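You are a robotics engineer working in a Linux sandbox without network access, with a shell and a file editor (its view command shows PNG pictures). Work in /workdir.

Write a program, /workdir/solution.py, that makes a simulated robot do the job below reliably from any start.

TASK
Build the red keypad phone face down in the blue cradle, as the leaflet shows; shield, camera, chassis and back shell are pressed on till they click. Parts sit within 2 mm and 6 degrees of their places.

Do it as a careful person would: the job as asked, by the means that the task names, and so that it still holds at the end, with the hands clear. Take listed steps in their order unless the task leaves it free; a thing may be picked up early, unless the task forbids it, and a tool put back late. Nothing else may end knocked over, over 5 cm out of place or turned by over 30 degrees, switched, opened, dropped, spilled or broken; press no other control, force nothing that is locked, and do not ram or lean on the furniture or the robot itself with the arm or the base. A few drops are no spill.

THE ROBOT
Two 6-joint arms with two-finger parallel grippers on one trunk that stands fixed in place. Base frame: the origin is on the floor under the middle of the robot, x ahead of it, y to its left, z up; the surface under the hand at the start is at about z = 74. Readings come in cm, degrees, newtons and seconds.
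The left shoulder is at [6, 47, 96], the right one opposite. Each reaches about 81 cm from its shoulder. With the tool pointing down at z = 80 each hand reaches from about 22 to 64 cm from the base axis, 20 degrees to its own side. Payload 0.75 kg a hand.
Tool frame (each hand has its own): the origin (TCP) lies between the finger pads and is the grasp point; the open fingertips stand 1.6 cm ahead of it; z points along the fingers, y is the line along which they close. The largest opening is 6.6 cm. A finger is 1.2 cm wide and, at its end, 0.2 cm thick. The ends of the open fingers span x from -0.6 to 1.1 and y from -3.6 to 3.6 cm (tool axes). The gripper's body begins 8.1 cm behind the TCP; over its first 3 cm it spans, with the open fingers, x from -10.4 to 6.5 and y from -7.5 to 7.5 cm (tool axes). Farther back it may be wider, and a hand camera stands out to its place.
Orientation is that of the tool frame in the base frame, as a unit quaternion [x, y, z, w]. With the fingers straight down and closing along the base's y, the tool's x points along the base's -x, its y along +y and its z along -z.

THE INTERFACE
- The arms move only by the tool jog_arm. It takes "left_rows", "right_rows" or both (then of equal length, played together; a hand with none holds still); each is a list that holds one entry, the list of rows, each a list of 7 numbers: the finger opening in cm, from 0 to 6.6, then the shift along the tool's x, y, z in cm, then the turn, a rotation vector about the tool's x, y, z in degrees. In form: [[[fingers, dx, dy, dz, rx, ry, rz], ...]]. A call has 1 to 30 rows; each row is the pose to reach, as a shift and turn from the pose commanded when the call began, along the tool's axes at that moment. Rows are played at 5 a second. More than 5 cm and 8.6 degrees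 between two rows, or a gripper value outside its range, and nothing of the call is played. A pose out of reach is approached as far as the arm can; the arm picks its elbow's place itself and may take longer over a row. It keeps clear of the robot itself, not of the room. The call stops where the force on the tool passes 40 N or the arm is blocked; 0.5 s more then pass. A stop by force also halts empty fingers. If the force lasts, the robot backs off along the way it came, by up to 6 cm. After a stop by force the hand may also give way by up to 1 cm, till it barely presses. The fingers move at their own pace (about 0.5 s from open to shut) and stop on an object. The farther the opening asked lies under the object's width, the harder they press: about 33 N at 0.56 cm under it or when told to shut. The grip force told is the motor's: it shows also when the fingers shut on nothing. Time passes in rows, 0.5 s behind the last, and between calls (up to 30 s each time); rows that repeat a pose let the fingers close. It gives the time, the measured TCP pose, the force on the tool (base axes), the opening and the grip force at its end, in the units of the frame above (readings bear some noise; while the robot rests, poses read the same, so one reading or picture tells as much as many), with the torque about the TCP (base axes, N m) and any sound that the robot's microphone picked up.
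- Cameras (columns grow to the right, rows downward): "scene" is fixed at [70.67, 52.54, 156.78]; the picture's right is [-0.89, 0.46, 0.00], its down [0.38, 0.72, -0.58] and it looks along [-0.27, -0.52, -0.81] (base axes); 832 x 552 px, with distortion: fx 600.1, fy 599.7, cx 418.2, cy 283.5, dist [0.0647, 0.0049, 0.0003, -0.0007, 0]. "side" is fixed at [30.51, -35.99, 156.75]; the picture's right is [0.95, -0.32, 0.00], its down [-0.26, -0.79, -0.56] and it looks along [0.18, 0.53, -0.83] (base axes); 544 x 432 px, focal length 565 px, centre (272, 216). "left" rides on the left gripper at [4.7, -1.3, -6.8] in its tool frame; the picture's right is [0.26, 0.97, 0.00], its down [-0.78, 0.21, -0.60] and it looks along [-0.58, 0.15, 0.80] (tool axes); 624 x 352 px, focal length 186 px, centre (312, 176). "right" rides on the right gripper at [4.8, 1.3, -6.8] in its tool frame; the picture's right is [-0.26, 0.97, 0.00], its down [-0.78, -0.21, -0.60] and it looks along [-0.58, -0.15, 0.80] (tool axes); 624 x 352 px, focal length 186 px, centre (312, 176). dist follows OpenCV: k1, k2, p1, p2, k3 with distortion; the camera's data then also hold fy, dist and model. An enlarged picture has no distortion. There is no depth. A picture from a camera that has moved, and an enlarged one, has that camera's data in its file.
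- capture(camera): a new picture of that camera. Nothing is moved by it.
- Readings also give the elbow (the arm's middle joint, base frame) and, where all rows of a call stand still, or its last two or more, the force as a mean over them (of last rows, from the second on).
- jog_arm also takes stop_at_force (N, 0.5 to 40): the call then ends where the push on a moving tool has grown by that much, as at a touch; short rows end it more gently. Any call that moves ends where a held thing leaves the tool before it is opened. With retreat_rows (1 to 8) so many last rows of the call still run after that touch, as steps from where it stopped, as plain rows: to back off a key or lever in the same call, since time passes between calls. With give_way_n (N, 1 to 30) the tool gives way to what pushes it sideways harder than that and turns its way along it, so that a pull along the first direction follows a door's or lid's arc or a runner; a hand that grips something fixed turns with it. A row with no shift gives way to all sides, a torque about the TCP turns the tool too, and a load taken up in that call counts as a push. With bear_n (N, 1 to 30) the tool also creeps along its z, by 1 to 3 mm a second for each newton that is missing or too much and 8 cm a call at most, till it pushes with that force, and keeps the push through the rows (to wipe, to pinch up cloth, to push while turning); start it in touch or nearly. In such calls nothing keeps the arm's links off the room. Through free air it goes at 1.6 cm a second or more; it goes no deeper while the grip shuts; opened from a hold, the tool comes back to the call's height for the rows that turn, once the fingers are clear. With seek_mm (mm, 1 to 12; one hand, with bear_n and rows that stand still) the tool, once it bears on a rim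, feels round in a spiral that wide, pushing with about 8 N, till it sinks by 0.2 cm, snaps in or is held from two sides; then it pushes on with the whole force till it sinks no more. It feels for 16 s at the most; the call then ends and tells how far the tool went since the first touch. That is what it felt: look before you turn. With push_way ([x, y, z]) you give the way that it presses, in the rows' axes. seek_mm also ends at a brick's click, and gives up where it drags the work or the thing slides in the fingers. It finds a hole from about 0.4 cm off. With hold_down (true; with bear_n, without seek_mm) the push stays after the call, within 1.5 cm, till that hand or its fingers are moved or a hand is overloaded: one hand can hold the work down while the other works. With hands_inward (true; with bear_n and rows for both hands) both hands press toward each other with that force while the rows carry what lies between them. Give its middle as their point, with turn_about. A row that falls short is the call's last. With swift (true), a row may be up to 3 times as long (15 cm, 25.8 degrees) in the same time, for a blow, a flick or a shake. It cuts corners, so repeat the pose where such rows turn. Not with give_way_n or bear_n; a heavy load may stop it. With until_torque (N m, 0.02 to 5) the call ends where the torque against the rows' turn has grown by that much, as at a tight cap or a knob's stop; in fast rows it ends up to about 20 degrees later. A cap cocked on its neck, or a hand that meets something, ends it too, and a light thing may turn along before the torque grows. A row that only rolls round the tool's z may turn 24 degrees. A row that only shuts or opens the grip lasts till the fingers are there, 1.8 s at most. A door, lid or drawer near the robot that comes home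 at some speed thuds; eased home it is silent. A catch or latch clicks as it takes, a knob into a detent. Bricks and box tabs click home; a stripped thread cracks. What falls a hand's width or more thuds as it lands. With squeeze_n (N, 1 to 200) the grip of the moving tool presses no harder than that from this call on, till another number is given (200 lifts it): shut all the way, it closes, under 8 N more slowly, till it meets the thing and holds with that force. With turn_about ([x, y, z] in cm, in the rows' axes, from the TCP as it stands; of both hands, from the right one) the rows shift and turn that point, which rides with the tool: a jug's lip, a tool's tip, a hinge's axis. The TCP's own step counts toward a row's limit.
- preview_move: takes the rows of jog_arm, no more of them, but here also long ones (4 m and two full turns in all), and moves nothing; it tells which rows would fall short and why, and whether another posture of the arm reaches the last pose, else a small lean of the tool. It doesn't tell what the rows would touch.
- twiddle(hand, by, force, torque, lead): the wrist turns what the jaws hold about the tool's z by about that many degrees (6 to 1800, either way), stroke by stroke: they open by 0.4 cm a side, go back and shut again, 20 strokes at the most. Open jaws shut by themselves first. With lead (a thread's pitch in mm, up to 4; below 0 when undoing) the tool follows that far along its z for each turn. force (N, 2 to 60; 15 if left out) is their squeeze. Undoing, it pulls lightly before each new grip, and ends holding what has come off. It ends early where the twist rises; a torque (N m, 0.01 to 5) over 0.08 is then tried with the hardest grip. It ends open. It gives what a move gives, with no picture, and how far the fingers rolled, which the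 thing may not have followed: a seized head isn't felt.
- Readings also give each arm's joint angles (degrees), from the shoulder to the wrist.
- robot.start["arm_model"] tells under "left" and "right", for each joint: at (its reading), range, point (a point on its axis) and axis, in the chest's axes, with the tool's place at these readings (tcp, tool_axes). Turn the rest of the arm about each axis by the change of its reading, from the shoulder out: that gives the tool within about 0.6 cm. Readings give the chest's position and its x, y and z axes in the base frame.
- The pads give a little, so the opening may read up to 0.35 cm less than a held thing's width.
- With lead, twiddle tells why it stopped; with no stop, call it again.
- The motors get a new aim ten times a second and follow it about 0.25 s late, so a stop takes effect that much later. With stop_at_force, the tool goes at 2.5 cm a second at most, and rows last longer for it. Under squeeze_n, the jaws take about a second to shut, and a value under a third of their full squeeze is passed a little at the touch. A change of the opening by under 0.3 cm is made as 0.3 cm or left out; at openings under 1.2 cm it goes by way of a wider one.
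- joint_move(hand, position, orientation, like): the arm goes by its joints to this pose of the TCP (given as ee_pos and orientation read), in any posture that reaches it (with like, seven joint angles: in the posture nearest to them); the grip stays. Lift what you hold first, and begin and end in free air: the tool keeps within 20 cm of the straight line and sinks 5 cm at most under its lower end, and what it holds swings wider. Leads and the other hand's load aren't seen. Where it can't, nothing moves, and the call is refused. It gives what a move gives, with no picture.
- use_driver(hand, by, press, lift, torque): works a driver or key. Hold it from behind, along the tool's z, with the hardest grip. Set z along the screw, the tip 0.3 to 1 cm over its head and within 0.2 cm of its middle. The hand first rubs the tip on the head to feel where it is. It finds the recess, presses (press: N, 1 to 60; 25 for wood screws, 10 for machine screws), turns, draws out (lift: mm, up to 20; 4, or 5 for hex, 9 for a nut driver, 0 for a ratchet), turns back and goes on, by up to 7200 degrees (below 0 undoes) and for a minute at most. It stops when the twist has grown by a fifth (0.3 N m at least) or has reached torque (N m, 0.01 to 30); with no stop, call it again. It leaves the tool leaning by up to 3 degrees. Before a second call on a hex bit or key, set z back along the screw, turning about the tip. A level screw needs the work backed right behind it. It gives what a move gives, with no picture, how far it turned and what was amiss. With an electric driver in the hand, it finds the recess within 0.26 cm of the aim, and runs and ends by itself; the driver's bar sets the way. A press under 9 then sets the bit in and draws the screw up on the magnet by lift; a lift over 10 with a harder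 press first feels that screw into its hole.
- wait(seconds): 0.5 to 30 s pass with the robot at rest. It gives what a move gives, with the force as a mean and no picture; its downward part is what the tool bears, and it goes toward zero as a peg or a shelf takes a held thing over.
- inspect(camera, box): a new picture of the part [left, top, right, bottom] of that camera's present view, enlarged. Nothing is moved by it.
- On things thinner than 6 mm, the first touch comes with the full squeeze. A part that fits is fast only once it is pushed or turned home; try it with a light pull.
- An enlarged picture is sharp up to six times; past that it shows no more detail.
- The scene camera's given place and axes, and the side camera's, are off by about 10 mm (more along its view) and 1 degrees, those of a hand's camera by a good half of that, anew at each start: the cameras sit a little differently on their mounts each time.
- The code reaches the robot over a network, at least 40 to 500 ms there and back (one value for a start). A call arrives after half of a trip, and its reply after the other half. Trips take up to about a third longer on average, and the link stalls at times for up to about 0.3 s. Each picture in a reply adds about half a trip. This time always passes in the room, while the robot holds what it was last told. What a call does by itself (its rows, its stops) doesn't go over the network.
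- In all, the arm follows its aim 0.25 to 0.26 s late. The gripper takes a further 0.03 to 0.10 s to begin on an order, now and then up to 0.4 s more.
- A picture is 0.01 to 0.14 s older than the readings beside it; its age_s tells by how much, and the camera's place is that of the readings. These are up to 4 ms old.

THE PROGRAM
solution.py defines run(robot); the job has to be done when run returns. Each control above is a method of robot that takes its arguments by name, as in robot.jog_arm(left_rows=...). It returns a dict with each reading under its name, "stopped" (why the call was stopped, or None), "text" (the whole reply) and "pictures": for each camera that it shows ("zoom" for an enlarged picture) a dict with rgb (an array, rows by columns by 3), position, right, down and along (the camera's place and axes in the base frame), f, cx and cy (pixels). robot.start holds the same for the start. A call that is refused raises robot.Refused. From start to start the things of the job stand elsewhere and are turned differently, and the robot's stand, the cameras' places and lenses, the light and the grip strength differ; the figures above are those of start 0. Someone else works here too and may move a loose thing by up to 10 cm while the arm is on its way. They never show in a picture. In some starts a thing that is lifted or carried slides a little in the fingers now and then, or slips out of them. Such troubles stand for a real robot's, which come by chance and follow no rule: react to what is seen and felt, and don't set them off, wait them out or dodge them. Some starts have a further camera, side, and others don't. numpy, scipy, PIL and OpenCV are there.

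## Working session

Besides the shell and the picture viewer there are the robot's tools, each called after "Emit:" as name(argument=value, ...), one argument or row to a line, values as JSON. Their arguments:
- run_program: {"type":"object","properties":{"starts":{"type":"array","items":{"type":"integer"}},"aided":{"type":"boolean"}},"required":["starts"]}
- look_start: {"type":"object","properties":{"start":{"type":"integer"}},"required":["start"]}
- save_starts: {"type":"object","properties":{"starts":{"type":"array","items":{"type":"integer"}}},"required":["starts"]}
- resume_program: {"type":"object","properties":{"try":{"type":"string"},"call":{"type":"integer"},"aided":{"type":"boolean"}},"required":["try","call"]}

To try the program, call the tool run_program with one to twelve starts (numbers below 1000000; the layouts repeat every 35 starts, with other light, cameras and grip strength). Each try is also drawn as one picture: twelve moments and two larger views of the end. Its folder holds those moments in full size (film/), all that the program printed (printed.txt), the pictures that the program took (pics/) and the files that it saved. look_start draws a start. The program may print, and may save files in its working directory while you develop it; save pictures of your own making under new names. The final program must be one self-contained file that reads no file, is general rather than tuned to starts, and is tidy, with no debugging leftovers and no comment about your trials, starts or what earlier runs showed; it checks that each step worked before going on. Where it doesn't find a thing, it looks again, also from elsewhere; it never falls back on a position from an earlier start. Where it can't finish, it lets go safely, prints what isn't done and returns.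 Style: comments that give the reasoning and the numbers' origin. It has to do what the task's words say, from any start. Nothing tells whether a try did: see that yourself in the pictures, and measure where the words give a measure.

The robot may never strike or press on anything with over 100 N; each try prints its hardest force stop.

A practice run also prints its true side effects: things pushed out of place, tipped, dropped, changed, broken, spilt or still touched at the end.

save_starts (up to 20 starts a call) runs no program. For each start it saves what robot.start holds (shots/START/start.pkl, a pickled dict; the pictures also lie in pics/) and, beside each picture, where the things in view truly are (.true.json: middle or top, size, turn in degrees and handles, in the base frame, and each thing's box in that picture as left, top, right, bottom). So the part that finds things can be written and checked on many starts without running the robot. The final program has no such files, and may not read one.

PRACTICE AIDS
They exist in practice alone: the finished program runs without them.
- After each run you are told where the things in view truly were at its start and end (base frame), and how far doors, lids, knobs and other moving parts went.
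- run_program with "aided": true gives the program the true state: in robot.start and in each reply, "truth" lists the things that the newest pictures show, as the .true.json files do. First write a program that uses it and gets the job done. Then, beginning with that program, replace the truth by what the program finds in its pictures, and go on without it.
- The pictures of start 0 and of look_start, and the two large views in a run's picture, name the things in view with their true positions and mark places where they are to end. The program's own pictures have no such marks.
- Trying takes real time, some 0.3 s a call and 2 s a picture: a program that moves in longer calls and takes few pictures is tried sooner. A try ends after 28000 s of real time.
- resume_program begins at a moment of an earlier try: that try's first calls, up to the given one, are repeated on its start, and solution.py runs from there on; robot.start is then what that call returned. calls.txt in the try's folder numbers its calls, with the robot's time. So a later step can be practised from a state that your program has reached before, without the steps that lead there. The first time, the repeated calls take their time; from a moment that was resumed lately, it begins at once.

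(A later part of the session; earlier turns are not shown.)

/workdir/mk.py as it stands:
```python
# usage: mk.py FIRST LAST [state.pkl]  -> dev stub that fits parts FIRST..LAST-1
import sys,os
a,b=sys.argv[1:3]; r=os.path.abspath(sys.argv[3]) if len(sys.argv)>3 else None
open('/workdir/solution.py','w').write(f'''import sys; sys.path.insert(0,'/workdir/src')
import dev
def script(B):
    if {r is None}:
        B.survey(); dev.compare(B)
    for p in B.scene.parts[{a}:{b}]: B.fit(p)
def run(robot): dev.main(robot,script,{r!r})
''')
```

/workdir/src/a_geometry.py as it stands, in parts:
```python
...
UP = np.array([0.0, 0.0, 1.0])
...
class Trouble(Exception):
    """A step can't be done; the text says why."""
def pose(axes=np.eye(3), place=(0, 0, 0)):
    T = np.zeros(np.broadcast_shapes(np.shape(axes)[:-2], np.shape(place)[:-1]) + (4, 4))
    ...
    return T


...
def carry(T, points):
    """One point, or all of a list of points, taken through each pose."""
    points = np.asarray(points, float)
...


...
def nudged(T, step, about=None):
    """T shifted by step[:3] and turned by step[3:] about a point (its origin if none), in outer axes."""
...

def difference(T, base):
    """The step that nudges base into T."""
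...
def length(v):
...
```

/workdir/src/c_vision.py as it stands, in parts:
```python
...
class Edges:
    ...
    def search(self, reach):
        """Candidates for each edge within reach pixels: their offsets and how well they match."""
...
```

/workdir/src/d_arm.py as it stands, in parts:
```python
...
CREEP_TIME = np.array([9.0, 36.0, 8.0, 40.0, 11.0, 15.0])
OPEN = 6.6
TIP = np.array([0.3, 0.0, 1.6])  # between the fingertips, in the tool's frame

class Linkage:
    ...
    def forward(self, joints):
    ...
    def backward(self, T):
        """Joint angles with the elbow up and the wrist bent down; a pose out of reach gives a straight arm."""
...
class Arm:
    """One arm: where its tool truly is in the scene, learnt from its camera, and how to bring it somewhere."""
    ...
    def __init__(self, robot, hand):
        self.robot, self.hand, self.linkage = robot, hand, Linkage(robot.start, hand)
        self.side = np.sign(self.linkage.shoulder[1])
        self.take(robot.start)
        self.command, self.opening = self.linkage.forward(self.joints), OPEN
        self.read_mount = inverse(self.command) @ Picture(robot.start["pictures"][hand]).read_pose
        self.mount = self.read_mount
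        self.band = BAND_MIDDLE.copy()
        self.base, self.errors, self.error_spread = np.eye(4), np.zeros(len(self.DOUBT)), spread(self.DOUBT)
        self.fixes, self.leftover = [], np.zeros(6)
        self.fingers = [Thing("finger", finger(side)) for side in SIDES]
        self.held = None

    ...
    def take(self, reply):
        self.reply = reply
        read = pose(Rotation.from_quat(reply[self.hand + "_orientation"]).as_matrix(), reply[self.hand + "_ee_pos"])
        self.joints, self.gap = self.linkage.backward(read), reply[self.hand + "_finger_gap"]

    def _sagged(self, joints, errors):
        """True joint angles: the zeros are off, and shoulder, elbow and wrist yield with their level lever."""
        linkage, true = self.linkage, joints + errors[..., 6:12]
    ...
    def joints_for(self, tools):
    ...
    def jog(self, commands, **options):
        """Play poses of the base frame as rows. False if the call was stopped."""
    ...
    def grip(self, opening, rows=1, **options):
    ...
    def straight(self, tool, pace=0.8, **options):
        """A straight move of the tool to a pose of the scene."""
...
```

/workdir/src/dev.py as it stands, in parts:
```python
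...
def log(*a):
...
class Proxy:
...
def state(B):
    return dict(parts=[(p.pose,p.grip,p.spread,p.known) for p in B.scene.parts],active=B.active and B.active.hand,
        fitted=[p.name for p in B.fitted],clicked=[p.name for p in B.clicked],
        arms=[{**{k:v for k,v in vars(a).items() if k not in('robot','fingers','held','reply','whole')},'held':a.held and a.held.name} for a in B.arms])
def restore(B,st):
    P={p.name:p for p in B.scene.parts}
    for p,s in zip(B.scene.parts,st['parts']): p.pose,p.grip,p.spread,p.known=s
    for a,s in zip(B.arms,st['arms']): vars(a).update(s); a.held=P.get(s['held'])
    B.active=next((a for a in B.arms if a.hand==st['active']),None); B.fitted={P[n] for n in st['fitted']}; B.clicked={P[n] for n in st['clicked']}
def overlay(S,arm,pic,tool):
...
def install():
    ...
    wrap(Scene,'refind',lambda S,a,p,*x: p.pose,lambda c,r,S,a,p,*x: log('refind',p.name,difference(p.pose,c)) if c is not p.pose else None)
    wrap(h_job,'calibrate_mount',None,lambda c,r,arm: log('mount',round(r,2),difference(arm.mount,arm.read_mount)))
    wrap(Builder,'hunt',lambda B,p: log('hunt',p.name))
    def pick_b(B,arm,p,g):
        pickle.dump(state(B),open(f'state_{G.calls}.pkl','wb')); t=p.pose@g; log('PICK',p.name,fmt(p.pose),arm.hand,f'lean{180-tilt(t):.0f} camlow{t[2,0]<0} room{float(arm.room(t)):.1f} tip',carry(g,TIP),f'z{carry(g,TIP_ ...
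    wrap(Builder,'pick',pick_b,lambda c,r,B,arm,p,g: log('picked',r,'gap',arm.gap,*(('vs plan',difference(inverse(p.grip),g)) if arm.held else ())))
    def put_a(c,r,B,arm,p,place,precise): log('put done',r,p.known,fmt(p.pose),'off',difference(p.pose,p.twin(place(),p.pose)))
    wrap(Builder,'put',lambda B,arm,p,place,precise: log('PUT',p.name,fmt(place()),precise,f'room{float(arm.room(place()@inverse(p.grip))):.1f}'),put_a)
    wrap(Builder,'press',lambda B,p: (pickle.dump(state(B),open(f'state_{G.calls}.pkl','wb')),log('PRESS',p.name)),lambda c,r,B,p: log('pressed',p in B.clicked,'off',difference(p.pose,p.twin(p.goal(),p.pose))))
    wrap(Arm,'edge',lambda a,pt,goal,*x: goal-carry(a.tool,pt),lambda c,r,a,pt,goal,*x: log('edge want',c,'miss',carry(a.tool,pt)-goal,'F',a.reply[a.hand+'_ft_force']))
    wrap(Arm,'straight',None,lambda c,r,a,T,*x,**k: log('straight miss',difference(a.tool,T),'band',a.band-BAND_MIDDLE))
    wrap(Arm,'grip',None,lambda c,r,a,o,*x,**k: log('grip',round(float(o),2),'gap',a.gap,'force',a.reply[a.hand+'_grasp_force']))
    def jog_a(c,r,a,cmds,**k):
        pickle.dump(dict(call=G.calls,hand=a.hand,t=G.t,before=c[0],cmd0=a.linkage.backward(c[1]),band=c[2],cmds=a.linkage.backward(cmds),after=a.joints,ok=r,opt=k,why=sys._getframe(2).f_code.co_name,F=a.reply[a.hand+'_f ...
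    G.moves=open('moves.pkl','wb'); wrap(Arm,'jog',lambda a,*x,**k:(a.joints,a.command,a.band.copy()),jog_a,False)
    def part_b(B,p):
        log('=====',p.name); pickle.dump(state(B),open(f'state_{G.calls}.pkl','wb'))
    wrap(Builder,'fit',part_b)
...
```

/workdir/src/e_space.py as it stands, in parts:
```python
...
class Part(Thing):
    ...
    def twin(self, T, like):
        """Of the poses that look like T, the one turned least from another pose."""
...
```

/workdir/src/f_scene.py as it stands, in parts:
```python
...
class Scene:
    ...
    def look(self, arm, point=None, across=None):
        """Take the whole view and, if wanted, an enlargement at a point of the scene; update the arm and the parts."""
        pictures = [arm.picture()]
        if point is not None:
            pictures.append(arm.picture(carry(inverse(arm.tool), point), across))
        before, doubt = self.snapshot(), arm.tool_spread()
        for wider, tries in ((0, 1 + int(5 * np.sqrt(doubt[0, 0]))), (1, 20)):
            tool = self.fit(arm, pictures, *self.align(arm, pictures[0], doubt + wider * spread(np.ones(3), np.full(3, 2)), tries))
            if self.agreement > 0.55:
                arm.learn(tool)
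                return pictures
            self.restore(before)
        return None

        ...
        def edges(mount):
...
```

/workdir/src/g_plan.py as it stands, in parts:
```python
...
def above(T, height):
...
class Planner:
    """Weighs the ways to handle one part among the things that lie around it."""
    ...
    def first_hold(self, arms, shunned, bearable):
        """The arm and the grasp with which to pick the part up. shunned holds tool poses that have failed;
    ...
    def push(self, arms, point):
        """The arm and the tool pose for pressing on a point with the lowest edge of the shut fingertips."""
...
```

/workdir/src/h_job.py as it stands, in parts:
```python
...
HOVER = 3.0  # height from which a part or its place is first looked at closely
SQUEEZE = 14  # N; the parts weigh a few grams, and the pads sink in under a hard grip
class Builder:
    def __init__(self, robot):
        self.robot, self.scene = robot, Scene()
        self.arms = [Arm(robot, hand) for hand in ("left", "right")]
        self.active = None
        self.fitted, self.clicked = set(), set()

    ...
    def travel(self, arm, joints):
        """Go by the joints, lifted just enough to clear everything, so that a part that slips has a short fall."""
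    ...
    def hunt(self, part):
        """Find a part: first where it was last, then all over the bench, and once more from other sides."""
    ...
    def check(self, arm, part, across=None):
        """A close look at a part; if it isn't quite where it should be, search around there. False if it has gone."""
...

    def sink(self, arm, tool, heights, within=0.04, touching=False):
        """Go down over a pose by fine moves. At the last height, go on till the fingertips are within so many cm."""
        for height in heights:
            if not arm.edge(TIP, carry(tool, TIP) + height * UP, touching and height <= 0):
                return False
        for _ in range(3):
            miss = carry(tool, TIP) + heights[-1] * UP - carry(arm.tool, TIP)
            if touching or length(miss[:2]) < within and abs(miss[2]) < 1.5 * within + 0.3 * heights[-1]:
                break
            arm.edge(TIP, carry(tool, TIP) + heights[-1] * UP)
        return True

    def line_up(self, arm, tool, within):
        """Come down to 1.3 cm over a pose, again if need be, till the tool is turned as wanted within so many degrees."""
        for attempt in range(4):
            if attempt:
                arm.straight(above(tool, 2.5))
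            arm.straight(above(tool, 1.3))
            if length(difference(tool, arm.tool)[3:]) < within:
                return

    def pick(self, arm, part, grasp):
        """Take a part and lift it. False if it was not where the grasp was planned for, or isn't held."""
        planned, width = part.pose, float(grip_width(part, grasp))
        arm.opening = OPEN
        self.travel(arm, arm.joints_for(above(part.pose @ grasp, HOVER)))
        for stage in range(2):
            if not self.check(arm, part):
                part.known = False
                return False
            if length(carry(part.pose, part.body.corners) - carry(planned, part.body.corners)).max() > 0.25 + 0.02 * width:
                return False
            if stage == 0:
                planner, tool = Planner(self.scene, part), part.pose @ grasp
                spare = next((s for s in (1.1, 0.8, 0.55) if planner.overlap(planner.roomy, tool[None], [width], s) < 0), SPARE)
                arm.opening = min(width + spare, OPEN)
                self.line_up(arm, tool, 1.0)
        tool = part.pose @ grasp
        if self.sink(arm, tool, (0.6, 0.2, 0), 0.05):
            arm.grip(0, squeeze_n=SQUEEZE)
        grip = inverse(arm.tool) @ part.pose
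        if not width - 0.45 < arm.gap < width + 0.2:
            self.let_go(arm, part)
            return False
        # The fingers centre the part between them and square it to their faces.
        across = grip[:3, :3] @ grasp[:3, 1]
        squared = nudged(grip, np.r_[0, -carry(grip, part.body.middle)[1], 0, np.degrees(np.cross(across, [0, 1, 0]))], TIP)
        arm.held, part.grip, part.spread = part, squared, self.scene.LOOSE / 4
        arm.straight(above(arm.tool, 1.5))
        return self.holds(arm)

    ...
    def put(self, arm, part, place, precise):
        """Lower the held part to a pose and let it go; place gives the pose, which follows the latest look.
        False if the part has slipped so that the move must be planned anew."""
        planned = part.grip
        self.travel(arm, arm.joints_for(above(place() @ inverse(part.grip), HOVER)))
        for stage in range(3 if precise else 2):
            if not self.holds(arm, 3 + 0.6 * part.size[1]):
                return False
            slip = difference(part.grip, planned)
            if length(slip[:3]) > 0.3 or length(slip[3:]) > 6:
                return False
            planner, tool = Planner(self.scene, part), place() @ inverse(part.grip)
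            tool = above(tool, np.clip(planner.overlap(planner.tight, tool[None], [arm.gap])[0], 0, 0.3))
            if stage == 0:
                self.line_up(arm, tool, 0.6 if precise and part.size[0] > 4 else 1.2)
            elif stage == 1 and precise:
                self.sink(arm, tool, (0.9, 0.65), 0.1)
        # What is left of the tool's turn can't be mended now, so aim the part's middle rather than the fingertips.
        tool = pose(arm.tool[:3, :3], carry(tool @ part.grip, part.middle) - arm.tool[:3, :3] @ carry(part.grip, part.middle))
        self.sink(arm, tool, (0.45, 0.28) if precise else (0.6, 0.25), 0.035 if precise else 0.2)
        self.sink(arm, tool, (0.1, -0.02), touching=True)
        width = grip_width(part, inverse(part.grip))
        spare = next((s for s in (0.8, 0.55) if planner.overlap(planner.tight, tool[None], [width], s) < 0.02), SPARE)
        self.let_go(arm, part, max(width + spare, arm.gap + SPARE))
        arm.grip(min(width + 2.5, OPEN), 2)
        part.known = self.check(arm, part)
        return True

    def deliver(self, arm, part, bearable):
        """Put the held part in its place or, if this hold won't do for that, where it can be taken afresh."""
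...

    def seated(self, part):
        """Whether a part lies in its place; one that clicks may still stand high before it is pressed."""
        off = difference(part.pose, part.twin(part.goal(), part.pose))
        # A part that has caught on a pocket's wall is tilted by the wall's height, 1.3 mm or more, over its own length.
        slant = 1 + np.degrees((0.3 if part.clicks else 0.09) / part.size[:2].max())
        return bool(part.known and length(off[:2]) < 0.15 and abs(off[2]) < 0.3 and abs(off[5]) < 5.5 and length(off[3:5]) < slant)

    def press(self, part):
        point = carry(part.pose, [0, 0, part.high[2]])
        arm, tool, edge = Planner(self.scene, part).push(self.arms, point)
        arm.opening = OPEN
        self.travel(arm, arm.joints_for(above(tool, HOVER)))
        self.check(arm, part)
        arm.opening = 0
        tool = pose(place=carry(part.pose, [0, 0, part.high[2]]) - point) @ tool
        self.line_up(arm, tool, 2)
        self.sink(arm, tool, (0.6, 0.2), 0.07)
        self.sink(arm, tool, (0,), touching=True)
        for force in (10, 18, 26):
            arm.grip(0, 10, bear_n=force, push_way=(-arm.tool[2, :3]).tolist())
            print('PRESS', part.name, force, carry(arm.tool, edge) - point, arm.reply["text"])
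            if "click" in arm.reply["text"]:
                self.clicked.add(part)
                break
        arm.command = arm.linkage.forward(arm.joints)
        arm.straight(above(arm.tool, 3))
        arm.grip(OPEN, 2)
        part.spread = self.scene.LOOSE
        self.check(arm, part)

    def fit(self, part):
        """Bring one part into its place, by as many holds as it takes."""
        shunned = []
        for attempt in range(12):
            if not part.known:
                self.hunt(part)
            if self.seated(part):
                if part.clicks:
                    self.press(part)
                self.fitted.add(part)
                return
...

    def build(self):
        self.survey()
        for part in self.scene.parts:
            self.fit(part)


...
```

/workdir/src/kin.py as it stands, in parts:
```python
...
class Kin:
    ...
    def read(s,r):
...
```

```bash
cd /workdir && python3 - <<'E'
import re
def sub(f,a,b,n=1):
    s=open(f).read(); assert a in s,(f,a); open(f,'w').write(s.replace(a,b,n))
A='src/d_arm.py'; H='src/h_job.py'; F='src/f_scene.py'
sub(A,"OPEN = 6.6\n","STIFFNESS = np.array([1.5, 5.5, 3.3, 0.25, 1.3, 0.25])  # N m a degree, from pressing on the table\nOPEN = 6.6\n")
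sub(A,"        self.take(robot.start)\n","        self.snaps = 0\n        self.take(robot.start)\n")
sub(A,"""reply[self.hand + "_finger_gap"]

""","""reply[self.hand + "_finger_gap"]
        self.snaps += "snap" in reply["text"].partition("heard:")[2]

""")
s=open(A).read()
s+='''
    def bear_down(self, point, forces):
        """Press with a point of the tool's frame that rests on something, harder and harder till a snap is heard.
        Each joint's command leads by its own share of the load: a command that is merely lowered would also
        push sideways, with some two thirds of the force."""
        heights = carry(self.linkage.forward(self.joints + 0.01 * np.eye(7, 6, -1)), point)[:, 2]
        per_newton = np.degrees(heights[0] - heights[1:]) / STIFFNESS
        rest, snaps, last = self.linkage.backward(self.command), self.snaps, 0
        for force in forces:
            ramp = np.r_[np.linspace(last, force, 6)[1:], force, force]
            if not self.jog(self.linkage.forward(rest + np.outer(ramp, per_newton))):
                return
            last = force
            if self.snaps > snaps:
                break
        self.jog(self.linkage.forward(rest + np.outer(np.linspace(last, 0, 5)[1:], per_newton)))
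'''
open(A,'w').write(s)
sub(F,"""        for wider, tries in ((0, 1 + int(5 * np.sqrt(doubt[0, 0]))), (1, 20)):""","""        # A right fit finds 0.5 to 0.9 of the expected edges. One at the low end stands only after a wider search.
        for wider, tries, enough in ((0, 1 + int(5 * np.sqrt(doubt[0, 0])), 0.55), (1, 20, 0.45)):""")
sub(F,"if self.agreement > 0.55:","if self.agreement > enough:")
s=open(H).read()
a=s.index("    def sink("); b=s.index("    def line_up(")
s=s[:a]+'''    def sink(self, arm, tool, heights, within):
        """Go down over a pose by fine moves. At the last height, go on till the fingertips are within so many cm.
        False if they stay much farther off."""
        goals = carry(tool, TIP) + np.outer([*heights, *heights[-1:] * 6], UP)
        for number, goal in enumerate(goals):
            miss = (carry(arm.tool, TIP) - goal) / (within * np.array([1, 1, 1.5 + 0.3 * heights[-1] / within]))
            if number >= len(heights) and length(miss) < 1 + 0.15 * (number - len(heights)):
                return True
            if not arm.edge(TIP, goal):
                return False
        return length(carry(arm.tool, TIP) - goals[-1]) < 3 * within

'''+s[b:]
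s=s.replace('''        self.sink(arm, tool, (0.1, -0.02), touching=True)
''','''        for height in (0.1, -0.02):
            arm.edge(TIP, carry(tool, TIP) + height * UP, touching=True)
''')
s=s.replace('''        if self.sink(arm, tool, (0.6, 0.2, 0), 0.05):
            arm.grip(0, squeeze_n=SQUEEZE)
''','''        if not self.sink(arm, tool, (0.6, 0.2, 0), 0.05):
            arm.straight(above(arm.tool, 2))
            return False
        arm.grip(0, squeeze_n=SQUEEZE)
''')
s=s.replace('''        # The fingers centre the part between them and square it to their faces.
        across = grip[:3, :3] @ grasp[:3, 1]
        squared = nudged(grip, np.r_[0, -carry(grip, part.body.middle)[1], 0, np.degrees(np.cross(across, [0, 1, 0]))], TIP)
''','''        # The fingers centre the part between them and turn it square to their tips.
        skew = np.degrees((grip[:3, :3] @ grasp[:3, 1])[0])
        squared = nudged(grip, [0, -carry(grip, part.body.middle)[1], 0, 0, 0, skew], TIP)
''')
a=s.index("    def seated("); b=s.index("    def build(")
s=s[:a]+'''    def seated(self, part):
        """Whether a part lies in its place; one that clicks may still stand high or askew before it is pressed."""
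        off = difference(part.pose, part.twin(part.goal(), part.pose))
        # The pockets leave 0.5 mm all round. A part that has caught on a wall, 1.3 mm high or more, lies at least
        # twice that far to one side, and slants by the wall's height over its own length.
        radius = part.size[:2].max() / 2
        aside = length(off[:2]) + 0.7 * radius * abs(np.radians(off[5]))
        slant = 1 + np.degrees((0.14 if part.clicks else 0.045) / radius)
        high = 0.35 if part.clicks else 0.1 + 0.15 / radius
        return bool(part.known and aside < (0.22 if part.clicks else 0.16) and abs(off[2]) < high and length(off[3:5]) < slant)

    def press(self, part):
        """Press on the middle of a part with the shut fingertips."""
        point = carry(part.pose, [0, 0, part.high[2]])
        arm, tool, edge = Planner(self.scene, part).push(self.arms, point)
        arm.opening = OPEN
        self.travel(arm, arm.joints_for(above(tool, HOVER)))
        self.check(arm, part)
        arm.opening = 0
        tool = pose(place=carry(part.pose, [0, 0, part.high[2]]) - point) @ tool
        self.line_up(arm, tool, 2)
        if self.sink(arm, tool, (0.6, 0.25), 0.07):
            arm.edge(TIP, carry(tool, TIP), touching=True)
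            arm.bear_down(edge, (12, 20, 27, 33))
        arm.straight(above(arm.tool, 3))
        arm.grip(OPEN, 2)
        part.spread = self.scene.LOOSE
        self.check(arm, part)

    def fit(self, part):
        """Bring one part into its place, by as many holds as it takes."""
        shunned, snaps = [], sum(arm.snaps for arm in self.arms)
        for attempt in range(12):
            if not part.known:
                self.hunt(part)
            if self.seated(part):
                for _ in range(2 * part.clicks):
                    if sum(arm.snaps for arm in self.arms) == snaps:
                        self.press(part)
                if not part.clicks or sum(arm.snaps for arm in self.arms) > snaps:
                    self.fitted.add(part)
                    return
            bearable = 9 + 4 * attempt
            arm, grasp = Planner(self.scene, part).first_hold(self.arms, shunned, bearable)
            tool = part.pose @ grasp
            if self.pick(arm, part, grasp):
                self.deliver(arm, part, bearable + 3)
            else:
                shunned.append(tool)
        raise Trouble(f"the {part.name} does not go into its place")

'''+s[b:]
s=s.replace("self.fitted, self.clicked = set(), set()","self.fitted = set()")
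open(H,'w').write(s)
D='src/dev.py'
sub(D,",clicked=[p.name for p in B.clicked]","")
sub(D,"; B.clicked={P[n] for n in st['clicked']}","")
sub(D,"log('pressed',p in B.clicked,","log('pressed',[a.snaps for a in B.arms],")
sub(D,"lambda a,pt,goal,*x: goal-carry(a.tool,pt),lambda c,r,a,pt,goal,*x:","lambda a,pt,goal,*x,**k: goal-carry(a.tool,pt),lambda c,r,a,pt,goal,*x,**k:")
sub(D,"    def jog_a(c,r,a,cmds,**k):\n","    def jog_a(c,r,a,cmds,**k):\n        if sys._getframe(2).f_code.co_name=='bear_down': log('bear tip',carry(a.tool,TIP),'F',a.reply[a.hand+'_ft_force'])\n")
E
grep -n "skew" src/h_job.py; python3 - <<'E'
import numpy as np
# sign check: across=(e,1,0) must be turned onto y by +e about z
e=0.1; print(np.cross([e,1,0],[0,1,0]))
E
python3 mk.py 0 14
```

```text
153:        skew = np.degrees((grip[:3, :3] @ grasp[:3, 1])[0])
154:        squared = nudged(grip, [0, -carry(grip, part.body.middle)[1], 0, 0, 0, skew], TIP)
224:        """Whether a part lies in its place; one that clicks may still stand high or askew before it is pressed."""
[0.  0.  0.1]
```

Emit:
run_program(
  starts=[0,9],
)

```text
start 0: the program ran to its end; ended at 409 s after 305 calls; force stops 0; side effects: none; picture: runs/022_start0/film.png
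truly, at the start (base frame, cm): front housing middle [53.0, 22.0, 75.6], turned -90.0 degrees; display module middle [40.3, 38.5, 75.3], turned -90.0 degrees; rubber keypad middle [40.5, 22.0, 75.4], turned -90.0 degrees; earpiece capsule middle [44.2, 27.2, 74.6], turned -84.0 degrees; blue microphone middle [39.7, -5.8, 74.6], turned -101.0 degrees; green main board middle [53.0, 2.0, 75.3], turned -90.0 degrees; brass buzzer motor middle [44.9, 3.8, 74.6], turned -85.0 degrees; round loudspeaker middle [49.7, 37.2, 74.7], turned -84.0 degrees; white torch lamp middle [39.9, 31.5, 74.7], turned -92.0 degrees; yellow battery middle [40.3, -12.4, 75.4], turned -86.0 degrees; processor shield middle [40.5, -1.3, 75.3], turned -90.0 degrees; camera module middle [54.1, -15.0, 74.9], turned -112.0 degrees; grey chassis middle [53.0, 31.0, 75.7], turned -90.0 degrees; red back shell middle [53.0, -7.0, 75.5], turned -90.0 degrees; stage clip middle [40.3, -26.0, 75.8], turned -90.0 degrees; microscope column middle [57.0, -24.8, 83.3], turned -90.0 degrees
truly, at the end (base frame, cm): front housing middle [46.5, 12.0, 75.9], turned -90.0 degrees; display module middle [48.4, 12.1, 75.8], turned -90.0 degrees; rubber keypad middle [43.6, 12.0, 75.7], turned -89.0 degrees; earpiece capsule middle [51.8, 12.0, 75.8], turned -90.0 degrees; blue microphone middle [38.7, 6.7, 74.3], turned -115.0 degrees; green main board middle [53.0, 2.0, 75.3], turned -90.0 degrees; brass buzzer motor middle [44.9, 3.8, 74.6], turned -85.0 degrees; round loudspeaker middle [49.7, 37.2, 74.7], turned -84.0 degrees; white torch lamp middle [39.9, 31.5, 74.7], turned -92.0 degrees; yellow battery middle [40.3, -12.4, 75.4], turned -86.0 degrees; processor shield middle [40.5, -1.3, 75.3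], turned -90.0 degrees; camera module middle [54.1, -15.0, 74.9], turned -112.0 degrees; grey chassis middle [53.0, 31.0, 75.7], turned -90.0 degrees; red back shell middle [53.0, -7.0, 75.5], turned -90.0 degrees; stage plate middle [40.5, -40.0, 74.9], turned -90.0 degrees; stage clip middle [40.3, -31.5, 75.8], turned -90.0 degrees
survey: ok
    arm, grasp = Planner(self.scene, part).first_hold(self.arms, shunned, bearable)
                 ~~~~~~~~~~~~~~~~~~~~~~~~~~~~~~~~~~~~^^^^^^^^^^^^^^^^^^^^^^^^^^^^^^
  File "/workdir/src/g_plan.py", line 190, in first_hold
    raise Trouble(f"no hand can take hold of the {part.name} where it lies")
a_geometry.Trouble: no hand can take hold of the microphone where it lies

calls 305 t 408 real 544 cpu 53 stops [302] fitted 4

start 9: the program ran to its end; ended at 682 s after 509 calls; force stops 0; side effects: none; picture: runs/022_start9/film.png
truly, at the start (base frame, cm): front housing middle [58.0, 17.0, 75.6], turned -90.0 degrees; display module middle [45.5, 33.8, 75.3], turned -90.0 degrees; rubber keypad middle [45.5, 17.0, 75.4], turned -90.0 degrees; earpiece capsule middle [48.9, 25.8, 74.6], turned -100.0 degrees; blue microphone middle [48.7, -12.1, 74.6], turned -87.0 degrees; green main board middle [58.0, -3.0, 75.3], turned -90.0 degrees; brass buzzer motor middle [44.3, -2.7, 74.6], turned -93.0 degrees; round loudspeaker middle [61.4, 33.2, 74.7], turned -120.0 degrees; white torch lamp middle [44.8, 25.7, 74.7], turned -81.0 degrees; yellow battery middle [45.1, -17.3, 75.4], turned -81.0 degrees; processor shield middle [49.0, -7.9, 74.6], turned -91.0 degrees; camera module middle [50.9, -18.2, 74.9], turned -124.0 degrees; grey chassis middle [58.0, 26.0, 75.7], turned -90.0 degrees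; red back shell middle [58.0, -12.0, 75.5], turned -90.0 degrees; stage clip middle [45.3, -31.0, 75.8], turned -90.0 degrees; microscope column middle [62.0, -29.8, 83.3], turned -90.0 degrees
truly, at the end (base frame, cm): front housing middle [51.5, 7.0, 75.9], turned -90.0 degrees; display module middle [53.5, 7.0, 75.8], turned -90.0 degrees; rubber keypad middle [48.6, 7.0, 75.7], turned -90.0 degrees; earpiece capsule middle [42.6, -12.6, 74.6], turned 15.0 degrees; blue microphone middle [48.7, -12.1, 74.6], turned -87.0 degrees; green main board middle [58.0, -3.0, 75.3], turned -90.0 degrees; brass buzzer motor middle [44.3, -2.7, 74.6], turned -93.0 degrees; round loudspeaker middle [61.4, 33.2, 74.7], turned -120.0 degrees; white torch lamp middle [44.8, 25.7, 74.7], turned -81.0 degrees; yellow battery middle [45.1, -17.3, 75.4], turned -81.0 degrees; processor shield middle [49.0, -7.9, 74.6], turned -91.0 degrees; camera module middle [50.9, -18.2, 74.9], turned -124.0 degrees; grey chassis middle [58.0, 26.0, 75.7], turned -90.0 degrees; red back shell middle [58.0, -12.0, 75.5], turned -90.0 degrees; microscope column middle [62.0, -29.8, 83.3], turned -90.0 degrees; focus arm middle [59.0, -38.6, 76.6], turned -90.0 degrees
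survey: ok
    try: r=f(*a,**k)
           ~^^^^^^^^
  File "/workdir/src/h_job.py", line 272, in fit
    raise Trouble(f"the {part.name} does not go into its place")
a_geometry.Trouble: the earpiece does not go into its place

calls 509 t 681 real 896 cpu 78 stops [355] fitted 3
```

```bash
cd /workdir && sed -n '/===== microphone/,$p' runs/022_start0/log.txt | cut -c1-190 | head -60; echo; sed -n '/===== earpiece/,$p' runs/022_start9/log.txt | grep -v -E "edge want|straight miss|fit#|grip " | cut -c1-170 | head -70
```

```text
[251 318] ===== microphone
[251 318]  PICK microphone (-6.85 -17.79 0.40 h-11.1 t0.2) right lean2 camlowFalse room18.2 tip [-0.17  0.    0.24] z0.22 w1.20
[256 334]   fit#101 r agr0.75 inn [ 0.01  0.1   0.01  0.23  0.17 -0.13] micro0.79 shiel0.70
[257 336]   straight miss [-0.07 -0.06 -0.23 -0.3   0.42  0.11] band [-0.1   0.06  0.06 -0.06 -0.19  0.23]
[259 336]   fit#102 r agr0.75 inn [ 0.01 -0.01  0.    0.06 -0.07 -0.03] micro0.77 shiel0.68 batte0.79
[260 338]   edge want [ 0.05  0.08 -0.44] miss [ 0.02  0.   -0.14] F [-4.5, -4.6, 1.6]
[261 340]   edge want [-0.02 -0.   -0.26] miss [ 0.03 -0.   -0.01] F [1.3, 1.7, 0.6]
[262 341]   edge want [-0.03  0.   -0.19] miss [ 0.01 -0.05 -0.06] F [0.7, 1.2, 2.1]
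[263 342]   edge want [-0.01  0.05  0.06] miss [ 0.04  0.03 -0.01] F [-4.7, -4.0, 1.4]
[264 343]   grip 0.0 gap 1.14 force 12.0
[265 345]   straight miss [ 0.01 -0.08 -0.29 -0.25 -0.09 -0.46] band [-0.05 -0.54  0.36  0.15 -0.1  -0.17]
[267 345]   fit#103 r agr0.73 inn [ 0.01 -0.01 -0.   -0.01 -0.02 -0.03] micro0.73 shiel0.68 batte0.78 grip [-0.03 -0.03 -0.01  1.31 -1.69 -0.45]
[267 345]  picked True gap 1.12 vs plan [ 0.05  0.02 -0.05  0.3   2.29 -0.48]
[267 345]  PUT microphone (-8.85 -9.63 0.41 h-149.5 t0.6) False room9.4
[271 356]   fit#104 r agr0.75 inn [ 0.05  0.04  0.02 -0.    0.11  0.  ] micro0.70 shiel0.79 grip [-0.    0.    0.    0.04  0.24 -0.  ]
[272 359]   straight miss [ 0.14  0.03  0.06  0.13 -0.02 -0.06] band [ 0.06 -0.24  0.24  0.11 -0.15  0.05]
[274 359]   fit#105 r agr0.74 inn [-0.02  0.02 -0.02  0.02 -0.07 -0.03] micro0.70 shiel0.68 grip [-0.   -0.    0.    0.05  0.17  0.02]
[275 362]   edge want [-0.07 -0.17 -0.72] miss [-0.11 -0.07 -0.26] F [2.3, 2.0, -0.1]
[276 363]   edge want [ 0.11  0.07 -0.09] miss [-0.02 -0.12 -0.06] F [-0.8, -0.1, 1.7]
[277 364]   edge want [ 0.02  0.12 -0.09] miss [-0.    0.15  0.18] F [-4.8, -6.3, 1.6]
[278 365]   edge want [ 0.   -0.15 -0.3 ] miss [0.1  0.11 0.2 ] F [1.5, 2.0, 0.0]
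[279 367]   grip 2.01 gap 2.01 force 0.0
[280 369]   straight miss [-0.    0.05 -0.1  -0.13  0.08 -0.25] band [ 0.06 -0.6   0.14 -0.   -0.08 -0.08]
[281 370]   grip 3.71 gap 3.72 force 0.1
[283 370]   fit#106 r agr0.75 inn [ 0.04 -0.03  0.03 -0.06  0.09 -0.05] micro0.80 shiel0.78
[283 370]  put done True True (-8.73 -9.44 0.55 h-148.4 t2.6) off [ 0.11  0.19  0.15 -1.98  1.16  1.07]
[283 370]  PICK microphone (-8.73 -9.44 0.55 h-148.4 t2.6) left lean6 camlowFalse room18.9 tip [-0.08  0.    0.24] z0.17 w1.20
[288 387]   fit#107 l agr0.74 inn [-0.    0.02 -0.01 -0.07  0.19  0.12] micro0.80 shiel0.57
[289 390]   straight miss [-0.27  0.41 -0.62  0.74  0.37 -0.01] band [ 0.09 -0.09 -0.13  0.02 -0.    0.06]
[291 390]   fit#108 l agr0.72 inn [ 0.    0.01  0.03  0.01  0.04 -0.02] micro0.78 shiel0.50
[292 392]   edge want [ 0.26 -0.51 -0.09] miss [ 0.02 -0.14  0.08] F [-4.0, 4.7, 1.1]
[293 393]   edge want [-0.02  0.14 -0.48] miss [-0.06 -0.03  0.  ] F [-4.0, 4.1, 1.1]
[294 394]   edge want [ 0.06  0.03 -0.2 ] miss [ 0.13 -0.18  0.13] F [0.7, 0.6, 1.2]
[295 396]   edge want [-0.13  0.18 -0.13] miss [-0.06  0.14 -0.15] F [2.7, -4.0, -1.1]
[296 397]   edge want [ 0.06 -0.14  0.15] miss [-0.08  0.09 -0.05] F [-2.9, 4.1, 0.7]
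[297 398]   edge want [ 0.08 -0.09  0.05] miss [-0.03  0.01  0.04] F [-3.3, 3.7, 0.3]
[298 400]   grip 0.0 gap 1.12 force 13.0
[299 401]   straight miss [-0.01  0.   -0.22  0.36  0.31 -0.06] band [ 0.06 -0.71  0.38 -0.08 -0.21 -0.09]
[301 401]   fit#109 l agr0.71 inn [-0.01 -0.   -0.05 -0.03  0.03  0.01] micro0.76 shiel0.58 grip [-0.01  0.01 -0.   -0.24 -1.16 -0.31]
[301 401]  picked True gap 1.12 vs plan [ 0.01  0.02  0.08 -1.05  1.25 -0.16]
[301 401]  PUT microphone (-5.63 -0.02 1.58 h0.2 t0.1) True room22.6
[302 406]   STOPPED stopped in row 15 (left hand): the held thing left the tool; the commanded pose is now the measured one
[302 406]   TEXT stopped in row 15 (left hand): the held thing left the tool; the commanded pose is now the measured one
[302 406]  put done False False (-7.00 -4.54 3.65 h-78.9 t6.2) off [ -1.37  -4.52   2.07  -4.79  -4.78 -79.09]
[302 406]  hunt microphone
[304 408]   fit#110 l agr0.77 inn [-0.01 -0.04 -0.04  0.04 -0.11  0.06] 
[305 408]    resting microphone [-7.82 -5.41  0.09] 2.45(-7.65 -5.38 0.35 h154.8 t90.0) 2.44(-8.01 -5.21 0.35 h-25.2 t90.0) 1.60(-8.05 -5.17 0.67 h-156.0 t84.1)
[305 408]    fit#112 l agr0.75 inn [-0.    0.02 -0.01 -0.06 -0.01  0.01] 
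[305 408]    fit#113 l agr0.75 inn [ 0.    0.02 -0.01 -0.05 -0.01  0.01] 
[305 408]   find microphone True (-7.68 -5.34 0.35 h-25.1 t89.8)
[305 408] Traceback (most recent call last):
  File "/workdir/src/dev.py", line 99, in main
    try: script(B)
         ~~~~~~^^^
  File "solution.py", line 6, in script
    for p in B.scene.parts[0:14]: B.fit(p)
                                  ~~~~~^^^
  File "/workdir/src/dev.py", line 52, in g
    try: r=f(*a,**k)
           ~^^^^^^^^

[184 240] ===== earpiece
[184 240]  PICK earpiece (-2.68 18.84 0.42 h-9.6 t0.2) left lean14 camlowFalse room13.7 tip [ 0.03 -0.    0.24] z0.12 w1.80
[198 257]  picked True gap 1.73 vs plan [ 0.08 -0.01 -0.03  1.5  -0.16 -0.48]
[198 257]  PUT earpiece (5.33 0.05 1.67 h0.0 t5.0) True room2.1
[219 282]  put done True True (5.44 0.10 1.84 h-0.5 t6.6) off [ 0.06  0.06  0.17  7.23 -5.99 -0.25]
[219 282]  PICK earpiece (5.44 0.10 1.84 h-0.5 t6.6) left lean26 camlowFalse room7.7 tip [ 0.17 -0.    0.29] z0.13 w1.80
[234 301]  picked True gap 1.7 vs plan [ 0.   -0.02 -0.04  0.25 -2.34 -0.35]
[234 301]  PUT earpiece (5.32 0.05 1.60 h0.1 t0.3) True room6.8
[261 332]  put done True True (5.31 0.08 1.75 h-0.3 t4.1) off [-0.01  0.03  0.14  3.42 -1.81 -0.44]
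[261 332]  PICK earpiece (5.31 0.08 1.75 h-0.3 t4.1) left lean26 camlowFalse room6.9 tip [ 0.23 -0.    0.4 ] z0.21 w1.80
[275 350]  picked True gap 1.7 vs plan [-0.02 -0.   -0.1  -0.02 -2.07 -0.03]
[275 350]  PUT earpiece (5.29 0.04 1.61 h0.1 t0.5) True room9.1
[298 375]  put done True True (5.35 0.07 2.04 h0.0 t2.9) off [ 0.06  0.03  0.43  2.57 -0.42  0.06]
[298 375]  PICK earpiece (5.35 0.07 2.04 h0.0 t2.9) left lean22 camlowFalse room4.5 tip [ 0.16 -0.    0.31] z0.13 w1.80
[310 393]  picked False gap 0.6
[310 393]  PICK earpiece (5.36 0.07 1.95 h-0.2 t3.8) left lean26 camlowFalse room6.6 tip [ 0.18 -0.    0.34] z0.13 w1.80
[324 409]  picked True gap 1.73 vs plan [  0.04   0.32  -0.2  -12.04   0.9   -1.9 ]
[324 409]  PUT earpiece (-7.36 23.22 0.59 h54.7 t12.1) False room28.4
[339 429]  put done True True (-7.44 23.39 0.53 h54.1 t1.7) off [-0.08  0.17 -0.06 -5.97 -8.52 -0.5 ]
[339 429]  PICK earpiece (-7.44 23.39 0.53 h54.1 t1.7) left lean14 camlowFalse room28.0 tip [ 0.03 -0.    0.24] z0.12 w1.80
[354 446]  picked True gap 1.73 vs plan [ 0.11 -0.06 -0.    2.76 -0.27  0.01]
[354 446]  PUT earpiece (5.31 0.00 1.68 h-0.1 t4.8) True room1.3
[355 449]   STOPPED stopped in row 6 (left hand): the held thing left the tool; the commanded pose is now the measured one
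[355 449]   TEXT stopped in row 6 (left hand): the held thing left the tool; the commanded pose is now the measured one
[355 449]  put done False False (-4.58 20.37 3.11 h48.1 t1.7) off [-9.89 20.37  1.44  2.56  2.56 48.08]
[355 449]  hunt earpiece
[358 452]    resting earpiece [-7.72 21.76  0.48] 3.38(-7.74 21.73 0.80 h0.0 t180.0) 3.38(-7.74 21.73 0.80 h0.0 t180.0) 2.80(-7.74 21.73 0.40 h-122.2 t0.0)
[358 452]   find earpiece True (-7.77 21.73 0.80 h-156.1 t180.0)
[358 452]  PICK earpiece (-7.77 21.73 0.80 h-156.1 t180.0) left lean6 camlowFalse room33.7 tip [-0.   -0.07  0.23] z0.17 w0.90
[375 477]  picked True gap 0.81 vs plan [-0.01 -0.07 -0.02  0.19 -0.12 -0.16]
[375 477]  PUT earpiece (-8.25 23.38 0.81 h-83.7 t179.8) False room18.2
[390 500]  put done True True (-8.26 23.34 0.79 h154.5 t176.0) off [-0.01 -0.03 -0.01 -4.14 -0.27  0.48]
[390 500]  PICK earpiece (-8.26 23.34 0.79 h154.5 t176.0) left lean3 camlowFalse room29.9 tip [0.   0.04 0.2 ] z0.15 w0.90
[407 524]  picked True gap 0.81 vs plan [ 0.02 -0.    0.04 -0.42  0.01 -0.23]
[407 524]  PUT earpiece (-2.82 17.60 0.80 h-85.3 t180.0) False room24.3
[422 543]  put done True True (-2.90 17.49 0.81 h178.6 t177.7) off [-0.08 -0.11  0.01  2.13  0.98  0.73]
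[422 543]  PICK earpiece (-2.90 17.49 0.81 h178.6 t177.7) left lean10 camlowFalse room21.9 tip [0.   0.1  0.24] z0.16 w0.90
[441 564]  picked True gap 0.81 vs plan [ 0.03 -0.1  -0.03  0.39 -0.49  1.06]
[441 564]  PUT earpiece (-8.99 -7.22 0.81 h87.8 t179.3) False room10.4
[456 586]  put done True True (-8.87 -7.23 0.78 h-69.4 t175.7) off [ 0.12 -0.01 -0.03 -3.05  2.98 -0.05]
[456 586]  PICK earpiece (-8.87 -7.23 0.78 h-69.4 t175.7) left lean7 camlowFalse room10.6 tip [-0.08  0.    0.21] z0.14 w1.80
[472 617]  picked False gap 0.6
[472 617]  PICK earpiece (-8.86 -7.26 0.78 h-103.8 t176.6) left lean10 camlowFalse room9.5 tip [0.   0.11 0.17] z0.09 w0.90
[476 629]   refind earpiece [ 0.02 -0.83 -0.02  5.85 -2.55 -0.35]
[476 629]  picked False gap 6.6
[476 629]  PICK earpiece (-8.70 -8.08 0.75 h-12.1 t175.8) right lean6 camlowFalse room10.0 tip [-0.   -0.08  0.17] z0.15 w0.90
[494 659]  picked True gap 0.81 vs plan [ 0.02  0.03  0.06  0.2  -0.8  -0.24]
[494 659]  PUT earpiece (-8.96 -19.61 0.81 h-74.6 t179.2) False room23.1
[509 681]  put done True True (-8.94 -19.60 0.86 h136.2 t177.5) off [ 0.02  0.    0.06 -2.02  1.91 -0.2 ]
[509 681] Traceback (most recent call last):
  File "/workdir/src/dev.py", line 99, in main
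    try: script(B)
         ~~~~~~^^^
  File "solution.py", line 6, in script
    for p in B.scene.parts[0:14]: B.fit(p)
                                  ~~~~~^^^
  File "/workdir/src/dev.py", line 52, in g
    try: r=f(*a,**k)
           ~^^^^^^^^
  File "/workdir/src/h_job.py", line 272, in fit
    raise Trouble(f"the {part.name} does not go into its place")
a_geometry.Trouble: the earpiece does not go into its place
```

```bash
cd /workdir && sed -n '/===== earpiece/,$p' runs/022_start9/log.txt | awk -F'[][ ]' '$2>=198 && $2<=298' | grep -v -E "PICK|picked" | cut -c1-150 | awk -F'[][ ]' '($2>=198&&$2<=219)||($2>=235&&$2<=261)||($2>=276)'
```

```text
[198 257]   fit#86 l agr0.76 inn [ 0.01 -0.   -0.04 -0.02 -0.01  0.05] earpi0.77 lamp0.80 grip [ 0.08  0.03  0.04 -1.31 -0.53 -0.82]
[198 257]  PUT earpiece (5.33 0.05 1.67 h0.0 t5.0) True room2.1
[201 262]   fit#87 l agr0.69 inn [ 0.08 -0.03  0.03  0.22  0.02  0.02] housi0.58 displ0.37 earpi0.74 grip [ 0.    0.    0.   -0.23 -0.02 -0.12]
[202 265]   straight miss [-0.15  0.12 -0.53  0.46  0.47  0.22] band [-0.03 -0.19 -0.64 -0.02  0.04  0.1 ]
[204 265]   fit#88 l agr0.70 inn [ 0.01 -0.01 -0.02 -0.13  0.13 -0.02] housi0.60 displ0.60 earpi0.72 grip [ 0.   -0.   -0.    0.11  0.06 -0.04]
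[205 268]   edge want [ 0.12 -0.12  0.24] miss [ 0.1  -0.15  0.2 ] F [-6.7, 6.6, 0.4]
[206 269]   edge want [-0.1   0.15 -0.45] miss [0.08 0.02 0.12] F [3.7, -2.6, 0.6]
[208 269]   fit#89 l agr0.69 inn [-0.01  0.01 -0.01  0.01  0.06 -0.05] housi0.61 displ0.48 earpi0.73 grip [-0.   -0.   -0.    0.14 -0.07  0.25]
[209 272]   edge want [-0.1  -0.07 -0.31] miss [-0.13  0.21 -0.45] F [4.6, -4.0, 2.8]
[210 273]   edge want [ 0.13 -0.21  0.28] miss [0.08 0.04 0.23] F [-7.2, 7.1, 1.0]
[211 274]   edge want [-0.08 -0.04 -0.23] miss [0.04 0.03 0.1 ] F [-3.9, 4.1, 0.7]
[212 275]   edge want [-0.04 -0.03 -0.1 ] miss [0.03 0.02 0.08] F [-0.6, -0.2, 1.3]
[213 276]   edge want [-0.03 -0.02 -0.26] miss [ 0.04 -0.02  0.03] F [1.6, -0.7, 1.8]
[214 277]   edge want [-0.04  0.02 -0.15] miss [ 0.05 -0.05  0.13] F [1.4, -0.5, 1.3]
[215 278]   grip 2.37 gap 2.32 force 0.0
[216 281]   straight miss [ 0.15 -0.27  0.28 -0.28 -0.21 -0.07] band [ 0.1  -2.03  0.74 -0.02 -0.53  0.26]
[217 282]   grip 4.32 gap 4.32 force 0.0
[219 282]   fit#90 l agr0.66 inn [ 0.03 -0.    0.01  0.08 -0.03 -0.01] housi0.61 displ0.66 earpi0.64
[219 282]  put done True True (5.44 0.10 1.84 h-0.5 t6.6) off [ 0.06  0.06  0.17  7.23 -5.99 -0.25]
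[237 304]   fit#94 l agr0.70 inn [ 0.03 -0.01 -0.06 -0.15  0.11 -0.05] housi0.68 displ0.65 earpi0.69 grip [-0.01 -0.    0.    0.14 -0.66  0.11]
[238 307]   straight miss [ 0.02  0.03  0.29 -0.43 -0.11  0.23] band [ 0.07 -0.17 -0.21 -0.1   0.11 -0.05]
[240 307]   fit#95 l agr0.68 inn [-0.02  0.01  0.1   0.15 -0.14 -0.01] housi0.66 displ0.67 earpi0.72 grip [ 0.01  0.    0.01 -0.4   0.81 -0.28]
[241 310]   edge want [-0.06 -0.05 -0.72] miss [-0.18  0.04 -0.17] F [1.3, -1.1, 0.6]
[242 312]   edge want [ 0.18 -0.04 -0.08] miss [ 0.07 -0.11  0.06] F [-6.1, 6.3, 0.6]
[243 313]   edge want [-0.07  0.11 -0.06] miss [-0.08  0.05 -0.32] F [3.1, -4.3, -1.0]
[244 314]   edge want [ 0.08 -0.05  0.32] miss [0.03 0.03 0.2 ] F [-4.8, 4.5, 0.0]
[246 314]   fit#96 l agr0.69 inn [ 0.03 -0.   -0.01  0.03  0.11 -0.02] housi0.61 displ0.64 earpi0.78 grip [-0.01  0.    0.    0.1  -0.27  0.02]
[247 317]   edge want [-0.07 -0.04 -0.39] miss [0.06 0.03 0.17] F [1.5, -1.3, 1.3]
[248 318]   edge want [-0.06 -0.03 -0.34] miss [ 0.11 -0.12  0.33] F [1.9, -0.7, 1.3]
[249 319]   edge want [-0.11  0.12 -0.33] miss [-0.02  0.05 -0.14] F [2.9, -5.3, 0.2]
[250 320]   edge want [ 0.02 -0.05  0.14] miss [0.07 0.03 0.23] F [-5.7, 6.4, 0.7]
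[251 322]   edge want [-0.07 -0.03 -0.23] miss [ 0.05 -0.07  0.23] F [0.6, 0.9, 1.9]
[252 323]   edge want [-0.05  0.07 -0.23] miss [ 0.03 -0.1   0.12] F [0.2, -1.1, 0.6]
[253 324]   edge want [-0.03  0.1  -0.12] miss [-0.03  0.04 -0.2 ] F [4.1, -5.7, 4.9]
[254 325]   edge want [ 0.03 -0.04  0.2 ] miss [-0.05  0.01 -0.05] F [-5.1, 5.8, 1.1]
[255 326]   edge want [ 0.05 -0.01 -0.13] miss [-0.07 -0.03 -0.03] F [2.9, -3.5, 2.4]
[256 327]   edge want [ 0.07  0.03 -0.09] miss [ 0.06 -0.02  0.08] F [1.2, -5.3, 10.0]
[257 329]   grip 2.61 gap 2.6 force 0.1
[258 331]   straight miss [-0.1  -0.05  0.07  0.01 -0.1  -0.32] band [ 0.05 -0.03 -1.2  -0.1   0.69  0.04]
[259 332]   grip 4.31 gap 4.3 force 0.0
[261 332]   fit#97 l agr0.69 inn [-0.01  0.01 -0.01 -0.03 -0.1   0.04] housi0.69 displ0.75 earpi0.73
[261 332]  put done True True (5.31 0.08 1.75 h-0.3 t4.1) off [-0.01  0.03  0.14  3.42 -1.81 -0.44]
[278 352]   fit#101 l agr0.73 inn [ 0.03 -0.    0.    0.    0.05 -0.03] housi0.70 displ0.78 earpi0.79 grip [ 0.    0.    0.01 -0.46  0.32 -0.2 ]
[279 355]   straight miss [ 0.23 -0.29  0.63 -0.56 -0.53  0.27] band [ 0.09 -0.27 -0.03 -0.16 -0.06 -0.12]
[281 355]   fit#102 l agr0.71 inn [-0.03 -0.02  0.04  0.18 -0.05 -0.04] housi0.69 displ0.77 earpi0.78 grip [-0.   -0.    0.    0.29  0.01  0.17]
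[282 358]   edge want [-0.24  0.29 -1.09] miss [-0.13  0.06 -0.37] F [2.3, -2.2, 0.8]
[283 360]   edge want [ 0.13 -0.06  0.12] miss [ 0.04 -0.01  0.17] F [-5.3, 5.5, 0.2]
[285 360]   fit#103 l agr0.71 inn [-0.    0.01 -0.01 -0.08  0.05 -0.01] housi0.72 displ0.68 earpi0.77 grip [-0.    0.    0.   -0.24  0.04 -0.14]
[286 362]   edge want [-0.09 -0.02 -0.36] miss [-0.07  0.02 -0.22] F [-3.1, 2.8, 2.1]
[287 363]   edge want [ 0.07 -0.02  0.05] miss [ 0.02 -0.13  0.14] F [-5.1, 5.4, 1.2]
[288 364]   edge want [-0.02  0.13 -0.14] miss [-0.08  0.07 -0.22] F [4.7, -5.9, 3.7]
[289 366]   edge want [ 0.08 -0.07  0.22] miss [-0.13  0.1  -0.12] F [-4.3, 5.2, 0.8]
[290 367]   edge want [ 0.13 -0.1   0.12] miss [-0.1   0.04 -0.02] F [-3.7, 4.8, -0.3]
[291 368]   edge want [ 0.1  -0.04  0.02] miss [0.03 0.01 0.  ] F [1.3, -2.6, 0.1]
[292 369]   edge want [-0.03 -0.01 -0.18] miss [-0.02  0.08 -0.03] F [2.3, -4.2, 3.2]
[293 370]   edge want [ 0.02 -0.08 -0.09] miss [ 0.1  -0.18  0.47] F [-5.8, 5.5, 0.7]
[294 372]   grip 2.6 gap 2.6 force 0.1
[295 374]   straight miss [ 0.15 -0.26  0.66 -0.58 -0.54  0.11] band [ 0.01 -0.28 -0.16 -0.13  0.22 -0.31]
[296 375]   grip 4.3 gap 4.3 force 0.0
[298 375]   fit#104 l agr0.72 inn [ 0.04 -0.01 -0.04 -0.14  0.13  0.02] housi0.69 displ0.74 earpi0.73
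[298 375]  put done True True (5.35 0.07 2.04 h0.0 t2.9) off [ 0.06  0.03  0.43  2.57 -0.42  0.06]
```

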